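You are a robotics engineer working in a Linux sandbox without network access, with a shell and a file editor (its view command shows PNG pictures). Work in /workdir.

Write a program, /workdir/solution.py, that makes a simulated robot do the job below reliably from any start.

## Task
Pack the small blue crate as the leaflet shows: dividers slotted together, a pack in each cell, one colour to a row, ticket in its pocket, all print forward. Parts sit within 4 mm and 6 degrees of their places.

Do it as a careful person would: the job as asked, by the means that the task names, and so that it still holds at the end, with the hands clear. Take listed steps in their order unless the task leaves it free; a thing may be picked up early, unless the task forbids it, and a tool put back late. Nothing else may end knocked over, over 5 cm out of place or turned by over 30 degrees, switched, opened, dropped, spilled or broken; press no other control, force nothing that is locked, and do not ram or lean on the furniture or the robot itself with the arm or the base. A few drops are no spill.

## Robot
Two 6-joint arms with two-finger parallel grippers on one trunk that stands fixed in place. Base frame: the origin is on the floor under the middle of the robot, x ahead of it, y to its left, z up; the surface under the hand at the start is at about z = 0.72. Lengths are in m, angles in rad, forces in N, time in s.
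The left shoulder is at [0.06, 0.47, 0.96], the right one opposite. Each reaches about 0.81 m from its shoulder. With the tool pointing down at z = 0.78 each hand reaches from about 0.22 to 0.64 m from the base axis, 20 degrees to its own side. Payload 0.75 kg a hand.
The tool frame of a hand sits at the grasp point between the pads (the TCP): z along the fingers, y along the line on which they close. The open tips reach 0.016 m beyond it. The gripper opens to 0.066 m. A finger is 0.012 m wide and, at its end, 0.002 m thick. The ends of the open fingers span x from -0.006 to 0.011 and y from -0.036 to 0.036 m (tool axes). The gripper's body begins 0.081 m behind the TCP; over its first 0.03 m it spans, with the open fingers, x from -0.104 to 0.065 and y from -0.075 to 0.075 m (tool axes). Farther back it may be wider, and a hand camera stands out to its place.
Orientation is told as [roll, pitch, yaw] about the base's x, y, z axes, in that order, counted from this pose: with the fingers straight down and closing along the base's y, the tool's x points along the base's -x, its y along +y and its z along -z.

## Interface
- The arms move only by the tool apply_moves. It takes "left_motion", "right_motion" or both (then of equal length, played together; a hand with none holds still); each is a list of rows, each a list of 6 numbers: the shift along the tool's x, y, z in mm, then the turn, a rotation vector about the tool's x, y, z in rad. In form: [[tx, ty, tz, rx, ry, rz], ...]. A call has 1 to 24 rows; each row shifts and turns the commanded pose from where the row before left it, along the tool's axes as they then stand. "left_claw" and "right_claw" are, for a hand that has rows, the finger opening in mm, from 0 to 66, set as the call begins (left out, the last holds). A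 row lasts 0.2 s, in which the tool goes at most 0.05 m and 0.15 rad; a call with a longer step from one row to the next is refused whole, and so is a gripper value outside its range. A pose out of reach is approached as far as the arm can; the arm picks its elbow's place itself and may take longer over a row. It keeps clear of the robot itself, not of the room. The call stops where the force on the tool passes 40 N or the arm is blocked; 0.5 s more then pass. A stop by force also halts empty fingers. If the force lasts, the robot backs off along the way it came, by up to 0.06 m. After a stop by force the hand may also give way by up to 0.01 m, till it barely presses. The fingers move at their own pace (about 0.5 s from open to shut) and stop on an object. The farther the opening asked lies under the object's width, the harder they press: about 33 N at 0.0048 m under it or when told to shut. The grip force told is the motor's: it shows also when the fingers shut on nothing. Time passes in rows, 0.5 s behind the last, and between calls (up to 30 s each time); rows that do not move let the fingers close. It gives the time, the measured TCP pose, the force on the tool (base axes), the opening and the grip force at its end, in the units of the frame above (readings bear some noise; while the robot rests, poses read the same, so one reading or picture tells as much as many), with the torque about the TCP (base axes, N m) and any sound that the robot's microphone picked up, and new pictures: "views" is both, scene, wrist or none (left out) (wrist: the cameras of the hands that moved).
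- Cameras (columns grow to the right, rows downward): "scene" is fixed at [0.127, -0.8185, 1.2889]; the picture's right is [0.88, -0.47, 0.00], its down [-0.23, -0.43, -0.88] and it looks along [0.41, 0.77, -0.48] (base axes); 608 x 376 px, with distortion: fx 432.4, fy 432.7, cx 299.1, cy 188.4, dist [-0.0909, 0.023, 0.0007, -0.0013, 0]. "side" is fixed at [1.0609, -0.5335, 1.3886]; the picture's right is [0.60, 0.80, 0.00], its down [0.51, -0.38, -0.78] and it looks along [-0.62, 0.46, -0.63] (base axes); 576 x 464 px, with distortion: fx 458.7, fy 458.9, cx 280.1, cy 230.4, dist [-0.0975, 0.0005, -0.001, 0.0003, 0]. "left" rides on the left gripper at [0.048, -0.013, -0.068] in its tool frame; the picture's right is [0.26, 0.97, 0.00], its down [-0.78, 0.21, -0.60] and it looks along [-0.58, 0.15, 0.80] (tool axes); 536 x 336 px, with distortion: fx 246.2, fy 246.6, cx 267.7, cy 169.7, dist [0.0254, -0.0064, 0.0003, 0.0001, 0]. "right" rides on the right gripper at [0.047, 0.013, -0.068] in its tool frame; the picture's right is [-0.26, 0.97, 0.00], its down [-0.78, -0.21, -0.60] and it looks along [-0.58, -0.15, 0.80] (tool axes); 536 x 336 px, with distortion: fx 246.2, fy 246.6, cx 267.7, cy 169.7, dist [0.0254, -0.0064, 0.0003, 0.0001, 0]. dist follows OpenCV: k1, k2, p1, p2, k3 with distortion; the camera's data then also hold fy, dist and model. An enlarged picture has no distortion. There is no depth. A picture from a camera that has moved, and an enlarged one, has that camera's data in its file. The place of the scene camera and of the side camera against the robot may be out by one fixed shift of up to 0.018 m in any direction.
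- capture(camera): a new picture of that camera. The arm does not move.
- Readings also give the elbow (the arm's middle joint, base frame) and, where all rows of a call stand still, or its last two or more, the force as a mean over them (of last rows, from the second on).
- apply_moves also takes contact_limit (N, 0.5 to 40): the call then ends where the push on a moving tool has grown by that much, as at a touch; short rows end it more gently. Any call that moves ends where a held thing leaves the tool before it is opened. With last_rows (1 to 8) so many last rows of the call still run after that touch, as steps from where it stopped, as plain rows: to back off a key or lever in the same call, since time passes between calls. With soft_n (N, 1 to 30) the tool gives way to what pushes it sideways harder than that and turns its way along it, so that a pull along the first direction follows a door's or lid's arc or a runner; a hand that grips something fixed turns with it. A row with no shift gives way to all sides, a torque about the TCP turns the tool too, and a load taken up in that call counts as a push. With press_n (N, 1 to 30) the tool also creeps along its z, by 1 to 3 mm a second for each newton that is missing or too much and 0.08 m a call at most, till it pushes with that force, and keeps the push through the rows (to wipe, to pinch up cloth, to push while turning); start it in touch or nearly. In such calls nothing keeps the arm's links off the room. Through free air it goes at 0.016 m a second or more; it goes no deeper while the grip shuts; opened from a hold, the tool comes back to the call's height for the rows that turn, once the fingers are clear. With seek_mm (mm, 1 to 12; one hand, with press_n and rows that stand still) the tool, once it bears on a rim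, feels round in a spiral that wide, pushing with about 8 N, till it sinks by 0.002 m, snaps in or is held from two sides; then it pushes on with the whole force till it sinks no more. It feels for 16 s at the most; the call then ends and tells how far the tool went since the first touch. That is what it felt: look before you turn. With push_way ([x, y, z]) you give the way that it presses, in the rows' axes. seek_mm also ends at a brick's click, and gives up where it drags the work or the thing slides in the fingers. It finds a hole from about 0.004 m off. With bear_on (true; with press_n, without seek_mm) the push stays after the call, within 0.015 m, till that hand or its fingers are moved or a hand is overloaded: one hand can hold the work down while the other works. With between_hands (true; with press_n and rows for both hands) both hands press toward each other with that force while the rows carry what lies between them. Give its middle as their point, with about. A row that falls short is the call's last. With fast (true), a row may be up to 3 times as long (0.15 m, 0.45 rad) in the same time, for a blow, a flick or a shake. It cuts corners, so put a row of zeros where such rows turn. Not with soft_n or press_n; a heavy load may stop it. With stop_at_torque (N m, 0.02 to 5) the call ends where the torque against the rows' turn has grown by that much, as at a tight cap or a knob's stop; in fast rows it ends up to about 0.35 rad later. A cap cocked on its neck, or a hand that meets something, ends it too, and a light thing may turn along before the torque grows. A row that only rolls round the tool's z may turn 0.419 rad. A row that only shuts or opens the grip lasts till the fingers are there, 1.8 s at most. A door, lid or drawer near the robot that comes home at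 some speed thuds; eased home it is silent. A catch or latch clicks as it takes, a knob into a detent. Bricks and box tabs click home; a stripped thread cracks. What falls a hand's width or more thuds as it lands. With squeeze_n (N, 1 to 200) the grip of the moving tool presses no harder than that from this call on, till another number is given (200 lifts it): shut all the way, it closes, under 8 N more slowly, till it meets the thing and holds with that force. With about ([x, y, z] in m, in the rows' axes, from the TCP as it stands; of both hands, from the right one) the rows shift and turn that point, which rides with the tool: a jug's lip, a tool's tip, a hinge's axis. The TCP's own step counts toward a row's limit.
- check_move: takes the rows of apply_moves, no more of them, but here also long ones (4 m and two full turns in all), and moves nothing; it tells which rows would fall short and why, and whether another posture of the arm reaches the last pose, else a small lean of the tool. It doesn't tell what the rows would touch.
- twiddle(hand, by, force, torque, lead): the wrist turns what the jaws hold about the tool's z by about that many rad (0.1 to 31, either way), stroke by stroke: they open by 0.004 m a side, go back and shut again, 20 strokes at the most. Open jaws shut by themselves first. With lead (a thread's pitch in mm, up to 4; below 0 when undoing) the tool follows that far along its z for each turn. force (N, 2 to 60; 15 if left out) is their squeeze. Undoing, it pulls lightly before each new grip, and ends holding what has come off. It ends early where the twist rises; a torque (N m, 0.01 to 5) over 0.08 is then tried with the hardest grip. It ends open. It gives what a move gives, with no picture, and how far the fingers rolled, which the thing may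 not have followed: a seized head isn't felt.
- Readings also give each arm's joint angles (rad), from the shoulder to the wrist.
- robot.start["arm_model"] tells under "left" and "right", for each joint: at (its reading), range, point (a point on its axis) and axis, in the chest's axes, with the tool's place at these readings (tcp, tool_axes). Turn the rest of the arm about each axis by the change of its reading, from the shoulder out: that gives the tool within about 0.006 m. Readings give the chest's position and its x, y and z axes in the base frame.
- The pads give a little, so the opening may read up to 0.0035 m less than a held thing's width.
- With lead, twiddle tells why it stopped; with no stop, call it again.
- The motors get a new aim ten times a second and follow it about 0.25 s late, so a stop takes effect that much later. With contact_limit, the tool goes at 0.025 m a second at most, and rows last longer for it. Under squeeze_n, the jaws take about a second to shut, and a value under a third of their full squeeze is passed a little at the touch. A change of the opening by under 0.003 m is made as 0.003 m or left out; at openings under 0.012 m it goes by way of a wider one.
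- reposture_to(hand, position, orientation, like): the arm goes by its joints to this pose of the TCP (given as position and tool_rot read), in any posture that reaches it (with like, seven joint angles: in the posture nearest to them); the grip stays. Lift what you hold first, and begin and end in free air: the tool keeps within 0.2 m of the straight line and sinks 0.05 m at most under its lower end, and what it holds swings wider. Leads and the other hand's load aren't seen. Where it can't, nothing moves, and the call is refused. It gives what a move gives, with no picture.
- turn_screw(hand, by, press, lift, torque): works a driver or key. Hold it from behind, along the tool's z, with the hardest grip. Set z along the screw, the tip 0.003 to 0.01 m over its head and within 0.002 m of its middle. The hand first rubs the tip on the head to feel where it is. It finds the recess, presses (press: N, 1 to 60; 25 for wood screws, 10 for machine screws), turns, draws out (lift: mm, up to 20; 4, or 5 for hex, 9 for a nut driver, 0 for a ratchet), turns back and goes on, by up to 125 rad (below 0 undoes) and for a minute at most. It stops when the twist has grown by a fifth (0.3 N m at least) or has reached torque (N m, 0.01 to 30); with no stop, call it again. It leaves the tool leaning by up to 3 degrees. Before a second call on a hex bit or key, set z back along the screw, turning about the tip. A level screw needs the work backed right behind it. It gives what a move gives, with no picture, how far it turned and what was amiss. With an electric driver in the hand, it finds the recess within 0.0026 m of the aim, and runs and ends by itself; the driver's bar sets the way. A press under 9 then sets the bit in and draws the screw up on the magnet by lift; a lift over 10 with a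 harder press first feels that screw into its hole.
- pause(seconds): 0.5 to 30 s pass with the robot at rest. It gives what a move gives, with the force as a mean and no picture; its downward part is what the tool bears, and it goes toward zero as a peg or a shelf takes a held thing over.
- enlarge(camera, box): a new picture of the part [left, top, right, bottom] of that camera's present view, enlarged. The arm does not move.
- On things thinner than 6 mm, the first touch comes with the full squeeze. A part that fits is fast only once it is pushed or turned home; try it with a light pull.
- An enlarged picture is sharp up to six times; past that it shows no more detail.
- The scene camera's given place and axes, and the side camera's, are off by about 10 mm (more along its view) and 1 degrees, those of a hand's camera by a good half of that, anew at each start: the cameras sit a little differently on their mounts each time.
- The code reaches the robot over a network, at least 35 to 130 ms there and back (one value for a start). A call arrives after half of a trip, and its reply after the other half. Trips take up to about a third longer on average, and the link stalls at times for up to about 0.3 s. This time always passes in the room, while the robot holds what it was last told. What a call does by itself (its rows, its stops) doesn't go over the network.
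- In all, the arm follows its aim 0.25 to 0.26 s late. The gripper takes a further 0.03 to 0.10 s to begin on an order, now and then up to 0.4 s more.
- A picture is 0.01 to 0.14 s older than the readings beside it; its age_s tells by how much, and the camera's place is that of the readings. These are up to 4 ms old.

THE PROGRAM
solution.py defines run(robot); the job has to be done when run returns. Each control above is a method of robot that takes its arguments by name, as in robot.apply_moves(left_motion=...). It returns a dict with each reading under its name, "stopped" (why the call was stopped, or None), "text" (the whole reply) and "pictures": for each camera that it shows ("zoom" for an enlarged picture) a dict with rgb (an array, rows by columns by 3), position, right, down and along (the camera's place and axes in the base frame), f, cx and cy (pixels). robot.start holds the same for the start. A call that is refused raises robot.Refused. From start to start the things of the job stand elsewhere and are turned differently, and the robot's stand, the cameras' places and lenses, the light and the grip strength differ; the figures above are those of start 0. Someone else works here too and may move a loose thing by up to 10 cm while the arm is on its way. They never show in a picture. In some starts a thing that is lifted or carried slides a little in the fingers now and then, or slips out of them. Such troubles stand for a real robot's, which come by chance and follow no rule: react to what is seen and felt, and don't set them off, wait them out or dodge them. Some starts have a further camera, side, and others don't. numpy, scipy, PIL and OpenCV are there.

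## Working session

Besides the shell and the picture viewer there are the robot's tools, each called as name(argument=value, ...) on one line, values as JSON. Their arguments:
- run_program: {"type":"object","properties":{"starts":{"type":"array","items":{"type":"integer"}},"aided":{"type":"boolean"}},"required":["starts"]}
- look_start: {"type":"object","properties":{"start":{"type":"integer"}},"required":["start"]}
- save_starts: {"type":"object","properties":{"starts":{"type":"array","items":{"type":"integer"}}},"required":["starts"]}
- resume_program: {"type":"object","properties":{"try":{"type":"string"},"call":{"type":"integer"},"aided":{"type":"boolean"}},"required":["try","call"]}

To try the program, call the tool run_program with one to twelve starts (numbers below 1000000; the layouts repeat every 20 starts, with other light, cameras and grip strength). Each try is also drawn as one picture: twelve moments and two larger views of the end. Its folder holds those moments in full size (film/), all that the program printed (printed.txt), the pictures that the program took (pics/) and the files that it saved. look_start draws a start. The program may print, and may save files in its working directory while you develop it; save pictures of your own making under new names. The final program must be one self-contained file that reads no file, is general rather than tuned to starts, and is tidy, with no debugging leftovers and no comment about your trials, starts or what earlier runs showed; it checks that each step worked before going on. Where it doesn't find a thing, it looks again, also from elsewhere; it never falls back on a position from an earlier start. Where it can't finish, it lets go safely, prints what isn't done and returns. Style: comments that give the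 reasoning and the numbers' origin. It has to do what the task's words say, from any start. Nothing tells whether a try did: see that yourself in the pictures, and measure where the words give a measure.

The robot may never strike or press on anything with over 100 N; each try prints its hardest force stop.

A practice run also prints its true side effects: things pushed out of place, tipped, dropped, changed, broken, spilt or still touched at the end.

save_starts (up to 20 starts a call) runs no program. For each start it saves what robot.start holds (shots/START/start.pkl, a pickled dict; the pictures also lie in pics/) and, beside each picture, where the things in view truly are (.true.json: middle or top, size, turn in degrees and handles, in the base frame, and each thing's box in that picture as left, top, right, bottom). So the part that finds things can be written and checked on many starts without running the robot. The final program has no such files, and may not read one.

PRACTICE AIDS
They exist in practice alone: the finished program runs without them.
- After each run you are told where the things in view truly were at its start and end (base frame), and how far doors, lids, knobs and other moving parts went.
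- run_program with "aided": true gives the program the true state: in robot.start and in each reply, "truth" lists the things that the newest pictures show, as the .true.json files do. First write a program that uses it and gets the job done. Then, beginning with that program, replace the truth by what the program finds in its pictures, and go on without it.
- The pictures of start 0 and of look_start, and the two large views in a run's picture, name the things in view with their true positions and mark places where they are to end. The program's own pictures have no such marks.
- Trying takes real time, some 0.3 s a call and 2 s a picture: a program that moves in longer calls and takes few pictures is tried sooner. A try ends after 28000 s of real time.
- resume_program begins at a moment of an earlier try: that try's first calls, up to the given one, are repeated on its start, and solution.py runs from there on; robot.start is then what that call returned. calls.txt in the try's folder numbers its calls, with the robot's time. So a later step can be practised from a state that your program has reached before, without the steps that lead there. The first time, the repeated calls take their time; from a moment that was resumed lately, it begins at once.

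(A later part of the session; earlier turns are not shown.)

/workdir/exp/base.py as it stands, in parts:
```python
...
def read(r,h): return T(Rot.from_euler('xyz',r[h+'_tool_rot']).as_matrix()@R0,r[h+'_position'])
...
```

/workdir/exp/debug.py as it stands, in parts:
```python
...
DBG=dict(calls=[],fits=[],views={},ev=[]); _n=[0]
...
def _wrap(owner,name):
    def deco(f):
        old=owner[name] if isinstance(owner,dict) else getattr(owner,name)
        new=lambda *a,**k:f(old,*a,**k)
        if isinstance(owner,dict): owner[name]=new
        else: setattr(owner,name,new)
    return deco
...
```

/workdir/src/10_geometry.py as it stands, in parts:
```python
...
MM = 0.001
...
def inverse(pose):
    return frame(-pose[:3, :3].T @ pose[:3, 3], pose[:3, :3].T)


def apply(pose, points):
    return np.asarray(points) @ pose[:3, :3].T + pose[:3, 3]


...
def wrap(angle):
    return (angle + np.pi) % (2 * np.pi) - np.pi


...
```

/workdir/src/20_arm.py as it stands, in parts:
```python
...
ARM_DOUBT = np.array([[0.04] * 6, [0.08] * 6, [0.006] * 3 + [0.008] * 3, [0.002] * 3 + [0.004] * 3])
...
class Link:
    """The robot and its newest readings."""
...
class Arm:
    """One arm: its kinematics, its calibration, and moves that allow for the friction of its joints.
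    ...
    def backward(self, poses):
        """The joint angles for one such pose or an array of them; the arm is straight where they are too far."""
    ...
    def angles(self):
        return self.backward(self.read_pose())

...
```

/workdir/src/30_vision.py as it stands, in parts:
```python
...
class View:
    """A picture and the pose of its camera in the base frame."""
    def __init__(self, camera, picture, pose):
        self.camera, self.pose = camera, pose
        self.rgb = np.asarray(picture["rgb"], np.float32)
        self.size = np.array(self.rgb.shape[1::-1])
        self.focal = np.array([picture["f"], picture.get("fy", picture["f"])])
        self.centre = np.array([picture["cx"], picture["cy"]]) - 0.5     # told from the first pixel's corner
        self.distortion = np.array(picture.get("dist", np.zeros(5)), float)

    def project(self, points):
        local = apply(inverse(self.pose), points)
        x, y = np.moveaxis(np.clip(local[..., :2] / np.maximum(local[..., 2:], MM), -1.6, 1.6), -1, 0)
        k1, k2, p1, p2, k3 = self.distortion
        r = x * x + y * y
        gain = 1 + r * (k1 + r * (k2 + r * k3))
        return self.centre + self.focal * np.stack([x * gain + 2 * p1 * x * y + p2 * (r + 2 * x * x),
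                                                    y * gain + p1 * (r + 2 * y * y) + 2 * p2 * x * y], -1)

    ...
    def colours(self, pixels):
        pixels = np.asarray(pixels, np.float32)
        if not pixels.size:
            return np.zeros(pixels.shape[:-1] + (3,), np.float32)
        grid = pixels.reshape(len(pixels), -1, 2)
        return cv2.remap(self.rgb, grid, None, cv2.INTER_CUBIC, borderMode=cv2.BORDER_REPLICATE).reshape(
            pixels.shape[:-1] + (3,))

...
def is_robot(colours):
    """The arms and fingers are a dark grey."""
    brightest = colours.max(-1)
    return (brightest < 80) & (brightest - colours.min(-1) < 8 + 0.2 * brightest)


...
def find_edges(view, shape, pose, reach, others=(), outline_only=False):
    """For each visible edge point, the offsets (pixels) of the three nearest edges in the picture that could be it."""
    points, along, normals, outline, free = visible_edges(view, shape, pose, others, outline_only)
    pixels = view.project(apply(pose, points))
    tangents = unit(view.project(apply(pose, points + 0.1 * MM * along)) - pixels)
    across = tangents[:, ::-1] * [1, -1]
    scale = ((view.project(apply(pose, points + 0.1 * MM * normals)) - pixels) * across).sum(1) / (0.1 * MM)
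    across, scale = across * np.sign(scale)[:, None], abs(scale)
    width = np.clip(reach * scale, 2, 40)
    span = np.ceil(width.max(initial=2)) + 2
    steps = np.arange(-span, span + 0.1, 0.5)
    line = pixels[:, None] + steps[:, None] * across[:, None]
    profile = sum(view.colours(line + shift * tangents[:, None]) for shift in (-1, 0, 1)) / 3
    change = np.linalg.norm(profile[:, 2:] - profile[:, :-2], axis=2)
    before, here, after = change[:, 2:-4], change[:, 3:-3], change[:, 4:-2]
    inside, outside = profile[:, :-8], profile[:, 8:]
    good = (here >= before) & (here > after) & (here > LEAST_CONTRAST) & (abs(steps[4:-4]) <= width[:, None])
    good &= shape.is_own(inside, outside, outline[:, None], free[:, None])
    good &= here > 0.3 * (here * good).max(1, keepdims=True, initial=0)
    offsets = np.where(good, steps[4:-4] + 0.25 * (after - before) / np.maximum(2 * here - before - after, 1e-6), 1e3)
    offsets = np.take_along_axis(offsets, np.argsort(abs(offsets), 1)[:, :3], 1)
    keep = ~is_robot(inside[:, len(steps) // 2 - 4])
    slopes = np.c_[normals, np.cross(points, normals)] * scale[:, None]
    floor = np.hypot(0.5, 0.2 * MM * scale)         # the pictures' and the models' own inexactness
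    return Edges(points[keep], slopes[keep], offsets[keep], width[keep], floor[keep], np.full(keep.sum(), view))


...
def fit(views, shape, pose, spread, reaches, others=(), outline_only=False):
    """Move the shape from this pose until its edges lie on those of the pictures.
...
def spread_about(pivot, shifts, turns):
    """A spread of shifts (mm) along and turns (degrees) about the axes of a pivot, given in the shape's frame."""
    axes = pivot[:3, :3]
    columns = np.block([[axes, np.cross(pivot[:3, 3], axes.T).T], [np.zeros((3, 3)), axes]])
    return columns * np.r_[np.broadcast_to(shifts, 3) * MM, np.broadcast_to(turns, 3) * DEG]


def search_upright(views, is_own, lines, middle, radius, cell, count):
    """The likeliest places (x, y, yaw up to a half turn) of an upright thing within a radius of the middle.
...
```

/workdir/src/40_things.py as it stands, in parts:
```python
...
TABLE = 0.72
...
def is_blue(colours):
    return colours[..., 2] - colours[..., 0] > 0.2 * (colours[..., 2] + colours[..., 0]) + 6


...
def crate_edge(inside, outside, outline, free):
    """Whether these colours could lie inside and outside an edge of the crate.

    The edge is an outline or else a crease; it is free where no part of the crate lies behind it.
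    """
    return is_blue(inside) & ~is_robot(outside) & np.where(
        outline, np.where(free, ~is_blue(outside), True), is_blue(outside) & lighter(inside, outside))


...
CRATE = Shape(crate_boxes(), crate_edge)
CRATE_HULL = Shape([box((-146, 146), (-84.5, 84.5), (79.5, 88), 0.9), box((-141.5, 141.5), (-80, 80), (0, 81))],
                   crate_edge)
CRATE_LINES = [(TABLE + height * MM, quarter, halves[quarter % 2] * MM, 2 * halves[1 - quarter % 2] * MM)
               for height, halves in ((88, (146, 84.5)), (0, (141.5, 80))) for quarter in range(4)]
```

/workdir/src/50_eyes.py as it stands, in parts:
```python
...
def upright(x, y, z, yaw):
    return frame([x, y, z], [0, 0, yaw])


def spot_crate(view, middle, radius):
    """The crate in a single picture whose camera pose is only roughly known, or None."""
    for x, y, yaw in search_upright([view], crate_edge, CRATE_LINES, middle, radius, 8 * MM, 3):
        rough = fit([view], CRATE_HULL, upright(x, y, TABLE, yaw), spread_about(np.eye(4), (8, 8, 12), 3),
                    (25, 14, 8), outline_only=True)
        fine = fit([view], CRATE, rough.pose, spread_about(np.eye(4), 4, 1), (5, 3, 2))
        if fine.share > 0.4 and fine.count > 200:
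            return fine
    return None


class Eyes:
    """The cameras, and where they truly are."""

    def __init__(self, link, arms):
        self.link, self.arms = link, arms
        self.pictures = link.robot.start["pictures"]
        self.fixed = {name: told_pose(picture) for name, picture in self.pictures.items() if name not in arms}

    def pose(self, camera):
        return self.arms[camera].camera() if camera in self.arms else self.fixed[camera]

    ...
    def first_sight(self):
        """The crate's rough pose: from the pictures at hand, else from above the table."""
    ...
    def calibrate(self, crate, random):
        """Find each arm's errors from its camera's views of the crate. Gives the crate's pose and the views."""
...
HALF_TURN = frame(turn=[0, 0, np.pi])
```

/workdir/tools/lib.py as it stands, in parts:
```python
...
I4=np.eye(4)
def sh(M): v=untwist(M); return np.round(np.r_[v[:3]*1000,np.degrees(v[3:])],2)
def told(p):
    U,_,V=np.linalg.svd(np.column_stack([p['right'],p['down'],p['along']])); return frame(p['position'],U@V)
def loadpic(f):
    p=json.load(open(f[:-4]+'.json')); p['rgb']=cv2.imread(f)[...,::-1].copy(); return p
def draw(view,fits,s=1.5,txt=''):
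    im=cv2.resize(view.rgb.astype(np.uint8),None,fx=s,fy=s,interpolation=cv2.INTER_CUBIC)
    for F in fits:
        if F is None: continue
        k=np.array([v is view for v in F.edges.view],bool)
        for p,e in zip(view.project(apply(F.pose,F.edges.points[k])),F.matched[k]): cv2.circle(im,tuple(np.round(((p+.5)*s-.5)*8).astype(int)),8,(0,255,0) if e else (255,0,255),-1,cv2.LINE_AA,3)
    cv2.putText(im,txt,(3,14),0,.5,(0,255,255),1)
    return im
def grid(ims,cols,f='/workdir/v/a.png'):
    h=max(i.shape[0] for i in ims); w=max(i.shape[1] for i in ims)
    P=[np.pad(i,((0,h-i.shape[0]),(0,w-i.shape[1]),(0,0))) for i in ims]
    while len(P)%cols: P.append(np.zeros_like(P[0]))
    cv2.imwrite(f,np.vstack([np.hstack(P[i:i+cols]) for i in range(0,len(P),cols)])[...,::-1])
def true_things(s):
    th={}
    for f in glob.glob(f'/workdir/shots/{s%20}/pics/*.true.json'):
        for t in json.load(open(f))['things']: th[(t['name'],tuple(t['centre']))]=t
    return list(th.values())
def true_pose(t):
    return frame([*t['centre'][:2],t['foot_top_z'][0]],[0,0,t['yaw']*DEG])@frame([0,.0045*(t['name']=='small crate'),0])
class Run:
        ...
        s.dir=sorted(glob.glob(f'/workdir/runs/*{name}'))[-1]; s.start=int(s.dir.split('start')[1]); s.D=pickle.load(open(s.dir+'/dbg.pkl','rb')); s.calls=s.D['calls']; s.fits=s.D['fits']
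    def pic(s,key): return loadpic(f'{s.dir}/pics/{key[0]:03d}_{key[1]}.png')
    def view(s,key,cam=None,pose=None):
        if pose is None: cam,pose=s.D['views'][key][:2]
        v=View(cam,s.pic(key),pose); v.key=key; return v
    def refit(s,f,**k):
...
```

```bash
cd /workdir && python - <<'E'
import re
s=open('tools/lib.py').read()
s=s.replace("""    def pic(s,key): return loadpic(f'{s.dir}/pics/{key[0]:03d}_{key[1]}.png')""","""    def pic(s,key):
        if key[0]==0: return loadpic(f'{s.dir}/pics/000_{key[1]}.png')
        fs=sorted((int(f.split('/')[-1].split('_')[0]),f) for f in glob.glob(s.dir+'/pics/*.png')); fs=[f for n,f in fs if n]
        f=fs[list(s.D['views']).index(key)]; assert key[1] in f.split('/')[-1]; return loadpic(f)""")
open('tools/lib.py','w').write(s)
s=open('exp/debug.py').read()
s+='''@_wrap(Link,'__init__')
def _(old,s,robot):
    old(s,robot); DBG['start']={a:b for a,b in robot.start.items() if a!='pictures'}; DBG['cams']=list(robot.start['pictures'])
'''
open('exp/debug.py','w').write(s)
E
head -12 runs/010_start45/calls.txt | cut -c1-150; cat >> tools/lib.py <<'E'
class Replay:
    Refused=KeyError
    def __init__(s,R):
        s.R=R; s.i=0
        s.start=dict(R.D.get('start') or pickle.load(open(f'/workdir/shots/{R.start%20}/start.pkl','rb')))
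        if 'start' in R.D: s.start['pictures']={c:R.pic((0,c)) for c in R.D['cams']}
    def nxt(s,name):
        C=s.R.calls
        if name=='apply_moves':
            if s.i<len(C) and C[s.i][1]==name: s.i+=1
            return dict(C[s.i-1][3],stopped=None)
        while C[s.i][1]=='apply_moves': s.i+=1
        n,nm,k,r=C[s.i]; s.i+=1; c='zoom' if nm=='enlarge' else k['camera']
        return dict(r,pictures={c:s.R.pic((n,c))})
    def __getattr__(s,name): return lambda **k:s.nxt(name)
E
cat > tools/t3.py <<'E'
from lib import *
import lib
old=lib.least_squares; st={}
def ls(f,x,**k):
    r=old(f,x,**k); m=r.fun[:-48].reshape(-1,6)
    if not st: print('  first',np.linalg.norm(m,axis=1).round(1))
    st['x']=r.x; st['m']=m; st['cov']=np.linalg.inv(r.jac.T@r.jac); return r
lib.least_squares=ls
for nm in sys.argv[1:]:
    st.clear(); R=Run(nm); L=Link(Replay(R)); arms={h:Arm(L,h) for h in('right','left')}; E=Eyes(L,arms); print(nm)
    try: C,v=E.calibrate(E.first_sight(),np.random.default_rng(0))
    except Trouble as e: print(e)
    print('  last',np.linalg.norm(st['m'],axis=1).round(1)); print(st['x'][3:].reshape(2,-1).round(1))
print((np.sqrt(np.diag(st['cov']))[3:].reshape(2,4,6)*ARM_DOUBT*1000).reshape(2,-1).round(1))
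E
python tools/t3.py 010_start45 010_start20 010_start23 010_start38
```

```text
1 4.0 s apply_moves
2 10.2 s apply_moves
3 13.2 s apply_moves
4 13.3 s capture
5 17.1 s apply_moves
6 17.3 s capture
7 21.1 s apply_moves
8 21.2 s capture
9 25.0 s apply_moves
10 25.2 s capture
11 30.9 s apply_moves
12 32.9 s apply_moves
010_start45
  first [53.7 25.8 10.2  7.   7.8  4.4  2.7 11.5  8.3  8.6 11.4  7.7 10.9 14.3 18.9  6.4  6.6 20.  23.3]
the views of the crate don't agree
  last [21.4  4.1  5.1  4.5  2.3  1.4  2.2  7.7  3.   4.1  7.7 10.9 14.3 18.9  6.4  6.6 20.  23.3]
[[ 0.3 -0.6 -0.4  1.4  0.2  1.4  0.   0.2  1.2 -0.1 -0.8  0.   0.5  0.8  0.9 -0.1  0.5  0.7  0.  -2.5  0.2 -1.3  0.7  0. ]
 [-0.6 -1.  -2.1  1.3  1.7  0.6  0.   0.9  3.2  1.6 -0.7  0.   0.6  0.1 -0.4  0.9 -3.1 -2.2 -0.   2.5  6.3  7.1 -4.  -0.1]]
010_start20
  first [ 8.2 12.2  5.5 19.  26.3 11.  10.  25.5  6.2  8.4  8.1  3.4  0.8  4.4  1.8  3.5  5.9  2.3 14.3  3.   3.3  1.9]
the views of the crate don't agree
  last [ 3.6  5.5  2.7  3.  13.6  4.9  4.7  3.4  1.4  0.6  1.   1.6  0.5  1.4  0.9  1.6  1.3  0.9]
[[-0.6 -1.1  0.2  1.2  1.5 -0.2  0.   0.8 -0.   0.2  1.7  0.  -0.3 -1.4 -1.4 -0.7  0.1  0.   0.1 -0.4 -1.8 -0.2  0.6 -0.1]
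 [-0.4 -0.1  0.   0.3 -0.1  1.   0.   0.1  0.1 -0.2  0.3  0.  -0.1 -1.  -0.   0.5 -0.6 -0.2 -0.1  0.4  0.2  0.7 -0.1 -0. ]]
010_start23
  first [ 4.1  7.9  6.9 12.4 17.  26.9 12.  41.3  9.7 12.3  8.8  1.1  1.1  1.8  1.2  2.8  2.8  3.7  1.3  1.   0.9  1.5]
  last [1.  0.7 1.2 1.5 0.5 1.4 0.7 0.9 1.2 1.2 1.6 1.  2.7 2.8 3.7 1.2 0.8 0.9 1.7]
[[-0.4  0.2 -0.1  0.9 -0.1  0.1  0.  -0.   0.  -0.8 -0.6  0.   0.6 -0.5  1.4  0.5 -0.2 -0.2  0.  -0.3 -0.4 -0.1 -1.1 -0. ]
 [-0.3 -0.1 -0.4  0.6 -0.5  0.9  0.   0.1  0.3  0.2 -0.4  0.   0.7 -0.9  0.8  0.6  1.   0.9 -0.   0.3 -0.1  0.5  1.2 -0. ]]
010_start38
  first [1.6 1.8 0.9 1.  1.3 1.1 1.2 1.  1.9 0.5 0.8 1.3 0.8 1.6 0.6 0.9 1.1 1.4 1.4 1.2 1.2 2.2]
  last [1.6 1.8 0.9 1.  1.3 1.1 1.2 1.  1.9 0.5 0.8 1.3 0.8 1.6 0.6 0.9 1.1 1.4 1.4 1.2 1.2 2.2]
[[-0.2 -0.  -0.  -0.   0.3 -1.2  0.   0.1 -0.  -0.   0.2  0.   0.3 -0.3  0.2 -0.6 -0.1 -0.4  0.   0.3 -0.5 -0.1 -0.8 -0. ]
 [-0.4  0.   0.   0.5 -0.9 -0.8  0.   0.   0.1  0.2 -0.4  0.  -0.5 -0.1 -0.2 -1.  -0.1 -0.2 -0.  -0.3  0.7  0.6 -0.8 -0. ]]
[[ 5.2  5.2 10.9  1.   1.6  8.1 80.   6.6 33.9 34.5 42.4 80.   0.5  0.6  0.8  0.9  4.7  6.3  2.   1.5  1.   2.4  2.1  4. ]
 [ 5.2  4.7  9.3  0.8  1.3  8.1 80.   6.3 28.2 32.5 41.5 80.   0.5  0.5  0.8  0.9  4.7  6.3  2.   1.5  1.   2.3  1.9  4. ]]
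```

```bash
cd /workdir && cat > tools/t4.py <<'E'
from lib import *
for nm in sys.argv[1:]:
    R=Run(nm); L=Link(Replay(R)); arms={h:Arm(L,h) for h in('right','left')}; print(nm)
    C=true_pose([t for t in true_things(R.start) if t['name']=='small crate'][0])
    for key in list(R.D['views'])[:22]:
        A=arms[key[1]]; L.readings.update(R.calls[key[0]-2][3]); q0=A.angles(); L.readings.update(R.calls[key[0]-1][3]); q=A.angles()
        v=R.view(key); F=spot_crate(v,C[:2,3],.3)
        if not F: print('none'); continue
        P=F.pose if (inverse(F.pose)@C)[0,0]>0 else F.pose@HALF_TURN
        qt=A.backward(C@inverse(P)@v.pose@inverse(A.mount))
        print(key[1][0],q,'err',(wrap(qt-q)*1000).round(),'drift',abs((q-q0)*1000).max().round(),'%.2f'%F.share,F.count,'told',abs(sh(inverse(told(R.pic(key)))@v.pose)).max())
E
python tools/t4.py 010_start45 010_start23 | head -36
```

```text
010_start45
r [ 0.72  0.41  1.04 -0.23  1.56 -2.92] err [-26.  -9.  17.  53.  15.  59.] drift 0.0 0.65 722 told 1.53
r [ 0.21 -0.13  1.95  0.36  0.87 -2.69] err [ 121. -105.  102. -125.  -87.  306.] drift 0.0 0.45 444 told 1.76
r [ 1.13  0.27  1.73 -0.74  1.15 -2.13] err [  4. -19.  68.   5. -10. 147.] drift 0.0 0.59 422 told 1.99
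r [ 0.87 -0.29  2.28 -0.74  0.7  -1.29] err [-12.  11. -14.  72.  32.  44.] drift 0.0 0.71 709 told 1.89
none
r [ 0.84 -0.19  1.66 -0.02  1.41  0.7 ] err [-35.   7.  -5.  59.  -5.  48.] drift 0.0 0.57 843 told 0.04
r [ 0.72 -0.11  2.19 -0.03  0.46  1.53] err [-50.   1.  -0.  84.   1.  16.] drift 0.0 0.65 760 told 0.9
r [0.72 0.76 0.67 0.09 1.82 1.87] err [-35.  -6.   9.  49.   4.  44.] drift 0.0 0.62 805 told 1.05
r [0.26 0.03 2.09 0.85 0.66 2.49] err [-27.   2.  -1.  39.  20.  70.] drift 0.0 0.71 735 told 1.46
r [ 1.33 -0.01  2.   -0.8   0.99  2.79] err [-43. -15.   9.  55.   8.  45.] drift 0.0 0.68 971 told 0.96
r [ 1.33  0.37  1.21 -0.62  1.52  2.9 ] err [-32. -36.  44.  52.  -3.  61.] drift 0.0 0.64 926 told 1.48
l [-1.03  0.75  0.56  0.03  1.14 -2.9 ] err [  -7.   99. -191.   56.  158.   78.] drift 0.0 0.64 795 told 1.71
l [-1.42  0.22  1.67  0.73  0.91 -0.42] err [ 16.  -3.  -6.  32.  41. 111.] drift 0.0 0.60 902 told 1.62
l [-0.9   0.37  1.46 -0.43  0.73 -0.38] err [ -2.  22. -35.  42.  84.  88.] drift 0.0 0.66 900 told 0.95
l [-0.77  0.85  0.68 -0.49  1.25 -0.21] err [ -7.  39. -70.  55.  97.  61.] drift 0.0 0.71 976 told 0.28
l [-1.17 -0.09  2.04  0.45  0.54  0.17] err [ 278.   12.  -96. -510.   93.  821.] drift 0.0 0.45 691 told 1.85
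l [-1.08  0.38  1.11  0.18  1.3   0.31] err [ 12.  27. -54.  32.  89. 107.] drift 0.0 0.61 904 told 1.16
l [-1.39  0.72  0.59  0.56  1.68  0.67] err [  10.   44. -102.   41.  105.  116.] drift 0.0 0.58 905 told 1.7
l [-0.5   0.38  1.2  -0.64  1.41  0.69] err [  32.   67. -158.   53.  189.   59.] drift 0.0 0.42 692 told 0.84
l [-0.83 -0.16  2.13 -0.38  0.49  0.99] err [ -978.  1358. -1929.  1136.  1630. -2409.] drift 0.0 0.42 566 told 1.52
none
none
010_start23
r [ 0.52  0.66  0.64  0.21  1.38 -2.9 ] err [-13. -27.  87.  39. -70. -17.] drift 0.0 0.76 1145 told 1.32
r [ 0.99  0.7   0.94 -0.6   1.05 -2.29] err [-21. -11.  58.  16. -56.  21.] drift 0.0 0.83 999 told 1.35
r [ 0.7   0.35  1.54 -0.15  0.53 -2.14] err [-13.  14.  22.  22. -49.   9.] drift 0.0 0.77 947 told 1.44
r [ 0.25 -0.02  1.87  0.64  0.89 -1.6 ] err [  3.  12.   6.  39. -27.   0.] drift 0.0 0.62 869 told 1.03
r [ 1.03  0.09  1.49 -0.49  1.26 -0.8 ] err [-43. -82. 110.  40. -61. -22.] drift 0.0 0.54 866 told 1.44
r [ 0.23  0.42  1.3   0.69  1.41 -0.47] err [  71.  -41.   55.   -1. -102.   65.] drift 0.0 0.45 679 told 0.81
r [0.75 0.63 0.73 0.15 1.59 0.54] err [ -8.  23. -13.  32. -10.   1.] drift 0.0 0.72 951 told 0.45
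r [ 1.37  0.79  0.66 -0.69  1.69  0.82] err [   9.  238. -463.   -8.  205. -127.] drift 0.0 0.47 781 told 0.98
r [ 1.11 -0.24  2.26 -0.49  0.48  1.07] err [-18.  31. -14.  30. -18.  -1.] drift 0.0 0.62 978 told 0.76
r [ 1.09  0.27  1.6  -0.55  0.72  2.08] err [-27.  20. -10.  41. -22. -18.] drift 0.0 0.75 934 told 0.19
r [0.56 0.45 1.14 0.29 1.   2.88] err [-15.   6.  27.  46. -40. -19.] drift 0.0 0.80 1131 told 1.29
l [-0.81  0.57  1.15  0.18  0.9  -2.9 ] err [-19.  13.  -3.  16. -37.  29.] drift 0.0 0.81 1066 told 0.23
```

```bash
cd /workdir && cat > tools/t5.py <<'E'
from lib import *
ims=[]
for nm,ks in(('010_start45',(1,2,4,15,18,20)),('010_start23',(5,7))):
    R=Run(nm); C=true_pose([t for t in true_things(R.start) if t['name']=='small crate'][0])
    for k in ks:
        v=R.view(list(R.D['views'])[k]); x,y,yaw=search_upright([v],crate_edge,CRATE_LINES,C[:2,3],.3,.008,3)[0]
        r=fit([v],CRATE_HULL,upright(x,y,TABLE,yaw),spread_about(I4,(8,8,12),3),(25,14,8),outline_only=True)
        im=draw(v,[r],1,'%.2f'%r.share)
        p=v.project(apply(upright(x,y,TABLE,yaw),np.array([[146,84,88],[146,-84,88],[-146,-84,88],[-146,84,88]])*MM)); cv2.polylines(im,[p.astype(np.int32)],True,(255,0,0)); ims.append(im)
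grid(ims,3)
E
python tools/t5.py
```

```text
(no output)
```

View /workdir/v/a.png

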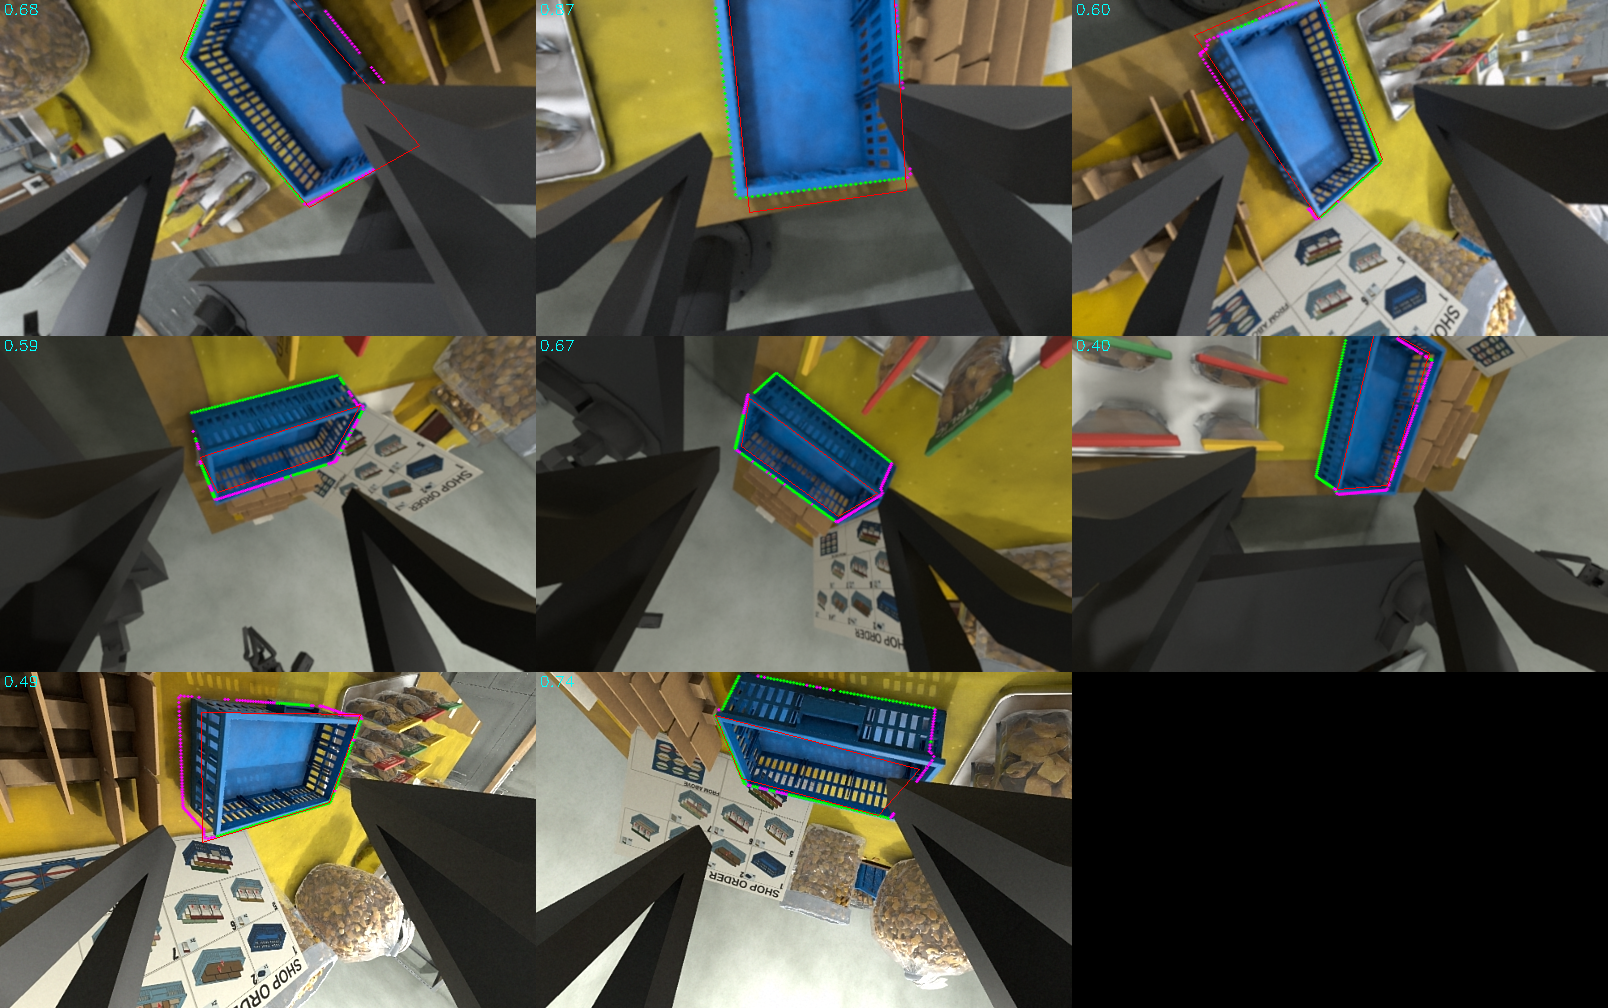

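```bash
cd /workdir && cat > tools/ed.py <<'E'
def sub(f,*pairs):
    f=f if '/' in f else __import__('glob').glob(f'/workdir/src/{f}*')[0]; s=open(f).read()
    for a,b in zip(pairs[::2],pairs[1::2]):
        assert s.count(a)==1,(s.count(a),a); s=s.replace(a,b)
    open(f,'w').write(s)
def between(f,a,b,new):
    f=f if '/' in f else __import__('glob').glob(f'/workdir/src/{f}*')[0]; s=open(f).read()
    assert s.count(a)==1,(s.count(a),a); i=s.index(a); j=s.index(b,i+1) if b else len(s)
    open(f,'w').write(s[:i]+new+s[j:])
E
cd tools && python - <<'E'
from ed import *
sub('30',"""    profile = sum(view.colours(line + shift * tangents[:, None]) for shift in (-1, 0, 1)) / 3
""","""    left, middle, right = (view.colours(line + shift * tangents[:, None]) for shift in (-1.2, 0, 1.2))
    profile = (left + middle + right) / 3
""","""    good &= shape.is_own(""","""    good &= np.linalg.norm(right - left, axis=2)[:, 4:-4] < 0.9 * here + 4       # it runs the way it should
    good &= shape.is_own(""")
sub('40',"is_blue(inside) & ~is_robot(outside) & np.where(","is_blue(inside) & np.where(")
between('50','def spot_crate','class Eyes','''def spot_crate(view, middle, radius):
    """The crate in a single picture whose camera pose is only roughly known, or None."""
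    # The windows all look alike, so they are painted over until the outline is found.
    blue = is_blue(view.rgb).astype(np.uint8)
    outlines = cv2.findContours(blue, cv2.RETR_EXTERNAL, cv2.CHAIN_APPROX_SIMPLE)[0]
    solid = cv2.erode(cv2.drawContours(blue, outlines, -1, 1, cv2.FILLED), np.ones((3, 3)))
    plain = view.repainted(np.where(solid[..., None], (40, 90, 170), np.where(blue[..., None], view.rgb, view.rgb)))
    found = []
    for x, y, yaw in search_upright([plain], crate_edge, CRATE_LINES, middle, radius, 8 * MM, 3):
        rough = fit([plain], CRATE_HULL, upright(x, y, TABLE, yaw), spread_about(np.eye(4), 15, 4),
                    (40, 25, 14, 8), outline_only=True)
        found.append(fit([view], CRATE, rough.pose, spread_about(np.eye(4), 4, 1), (5, 3, 2)))
        if found[-1].share > 0.55:
            break
    return max((one for one in found if one.share > 0.3 and one.count > 200), key=lambda one: one.share, default=None)


''')
sub('50',"np.where(blue[..., None], view.rgb, view.rgb)","view.rgb")
sub('30',"""    def project(self, points):""","""    def repainted(self, rgb):
        return View(self.camera, dict(self.picture, rgb=rgb), self.pose)

    def project(self, points):""","self.camera, self.pose = camera, pose","self.camera, self.picture, self.pose = camera, picture, pose")
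E
cd ..; python tools/t4.py 010_start45 010_start23 | head -35 | cut -c1-2,40-110
```

```text
01
r  err [-21. -14.  25.  48.  10.  64.] drift 0.0 0.54 592 told 1.53
r  err [ 29. -26.  20.  -4.  -9. 139.] drift 0.0 0.46 452 told 1.76
r  err [-17.   4.  12.  50.  21.  68.] drift 0.0 0.58 384 told 1.99
r  err [110.  83. -49. -56. 130. 220.] drift 0.0 0.43 446 told 1.89
r  err [-19.  16. -24.  65.   5.  70.] drift 0.0 0.50 691 told 0.6
r  err [-32.  10.  -9.  57.  -2.  50.] drift 0.0 0.48 714 told 0.04
r  err [-45.   1.   1.  71.  -1.  28.] drift 0.0 0.56 648 told 0.9
r -34.  -9.  14.  48.  -0.  44.] drift 0.0 0.57 754 told 1.05
r -31.   3.   3.  51.  21.  57.] drift 0.0 0.60 625 told 1.46
r  err [-42. -28.  22.  51.  -0.  51.] drift 0.0 0.55 783 told 0.96
r  err [-35. -32.  33.  56.   3.  55.] drift 0.0 0.55 790 told 1.48
l  err [  -4.   97. -186.   50.  156.   81.] drift 0.0 0.59 729 told 1.71
l  err [ 16.  -5.  -7.  30.  44. 114.] drift 0.0 0.53 812 told 1.62
l  err [-33. -10. -20.  96.  94.  21.] drift 0.0 0.42 568 told 0.95
l  err [ -7.  36. -66.  56.  95.  61.] drift 0.0 0.64 877 told 0.28
l  err [ 33. -21.   3. -27.  53. 177.] drift 0.0 0.47 791 told 1.85
l  err [ 15.  28. -58.  29.  92. 112.] drift 0.0 0.56 825 told 1.16
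l  err [  11.   43. -104.   39.  107.  117.] drift 0.0 0.53 821 told 1.7
l  err [ 38.   6.  78.  -3.  17. 179.] drift 0.0 0.45 766 told 0.84
l  err [ -981.  1355. -1929.  1135.  1632. -2410.] drift 0.0 0.34 460 tol
l  err [  30.  100. -210.   37.  226.  115.] drift 0.0 0.43 692 told 2.25
l  err [  -3.   60. -115.   42.  122.   91.] drift 0.0 0.66 533 told 1.65
01
r  err [-13. -27.  86.  38. -69. -16.] drift 0.0 0.66 1003 told 1.32
r  err [-21. -11.  58.  16. -56.  21.] drift 0.0 0.74 894 told 1.35
r  err [-12.  14.  21.  20. -47.  11.] drift 0.0 0.73 893 told 1.44
r  err [ -4.  17.   0.  45. -17.  -7.] drift 0.0 0.56 798 told 1.03
r  err [ 28. -23.  96. -27. -62.  82.] drift 0.0 0.49 774 told 1.44
r  err [  3.  15.  -6.  35. -17.   3.] drift 0.0 0.56 837 told 0.81
r  -7.  24. -15.  31.  -9.   3.] drift 0.0 0.64 836 told 0.45
r  err [-20.   8.  19.  30. -29.   6.] drift 0.0 0.66 1067 told 0.98
r  err [-22.  31. -17.  44. -17. -17.] drift 0.0 0.57 913 told 0.76
r  err [  4.   8.  66. -87. -76. 115.] drift 0.0 0.55 697 told 0.19
r -15.   6.  26.  46. -39. -19.] drift 0.0 0.70 987 told 1.29
```

```bash
cd /workdir && cat > tools/t5.py <<'E'
from lib import *
import lib
old=lib.fit; fs=[]
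def f2(*a,**k): F=old(*a,**k); fs.append((a[0][0],F)); return F
lib.fit=f2
ims=[]
for nm,ks in(('010_start45',(3,13,18,19)),('010_start23',(4,9))):
    R=Run(nm); C=true_pose([t for t in true_things(R.start) if t['name']=='small crate'][0])
    for k in ks:
        v=R.view(list(R.D['views'])[k]); fs.clear(); F=spot_crate(v,C[:2,3],.3); i=[f is F for _,f in fs].index(True)
        ims+=[draw(w,[f],1.2,'%d %.2f'%(i,f.share))[:300,80:560] for w,f in fs[i-1:i+1]]
grid(ims,4)
E
python tools/t5.py
```

```text
(no output)
```

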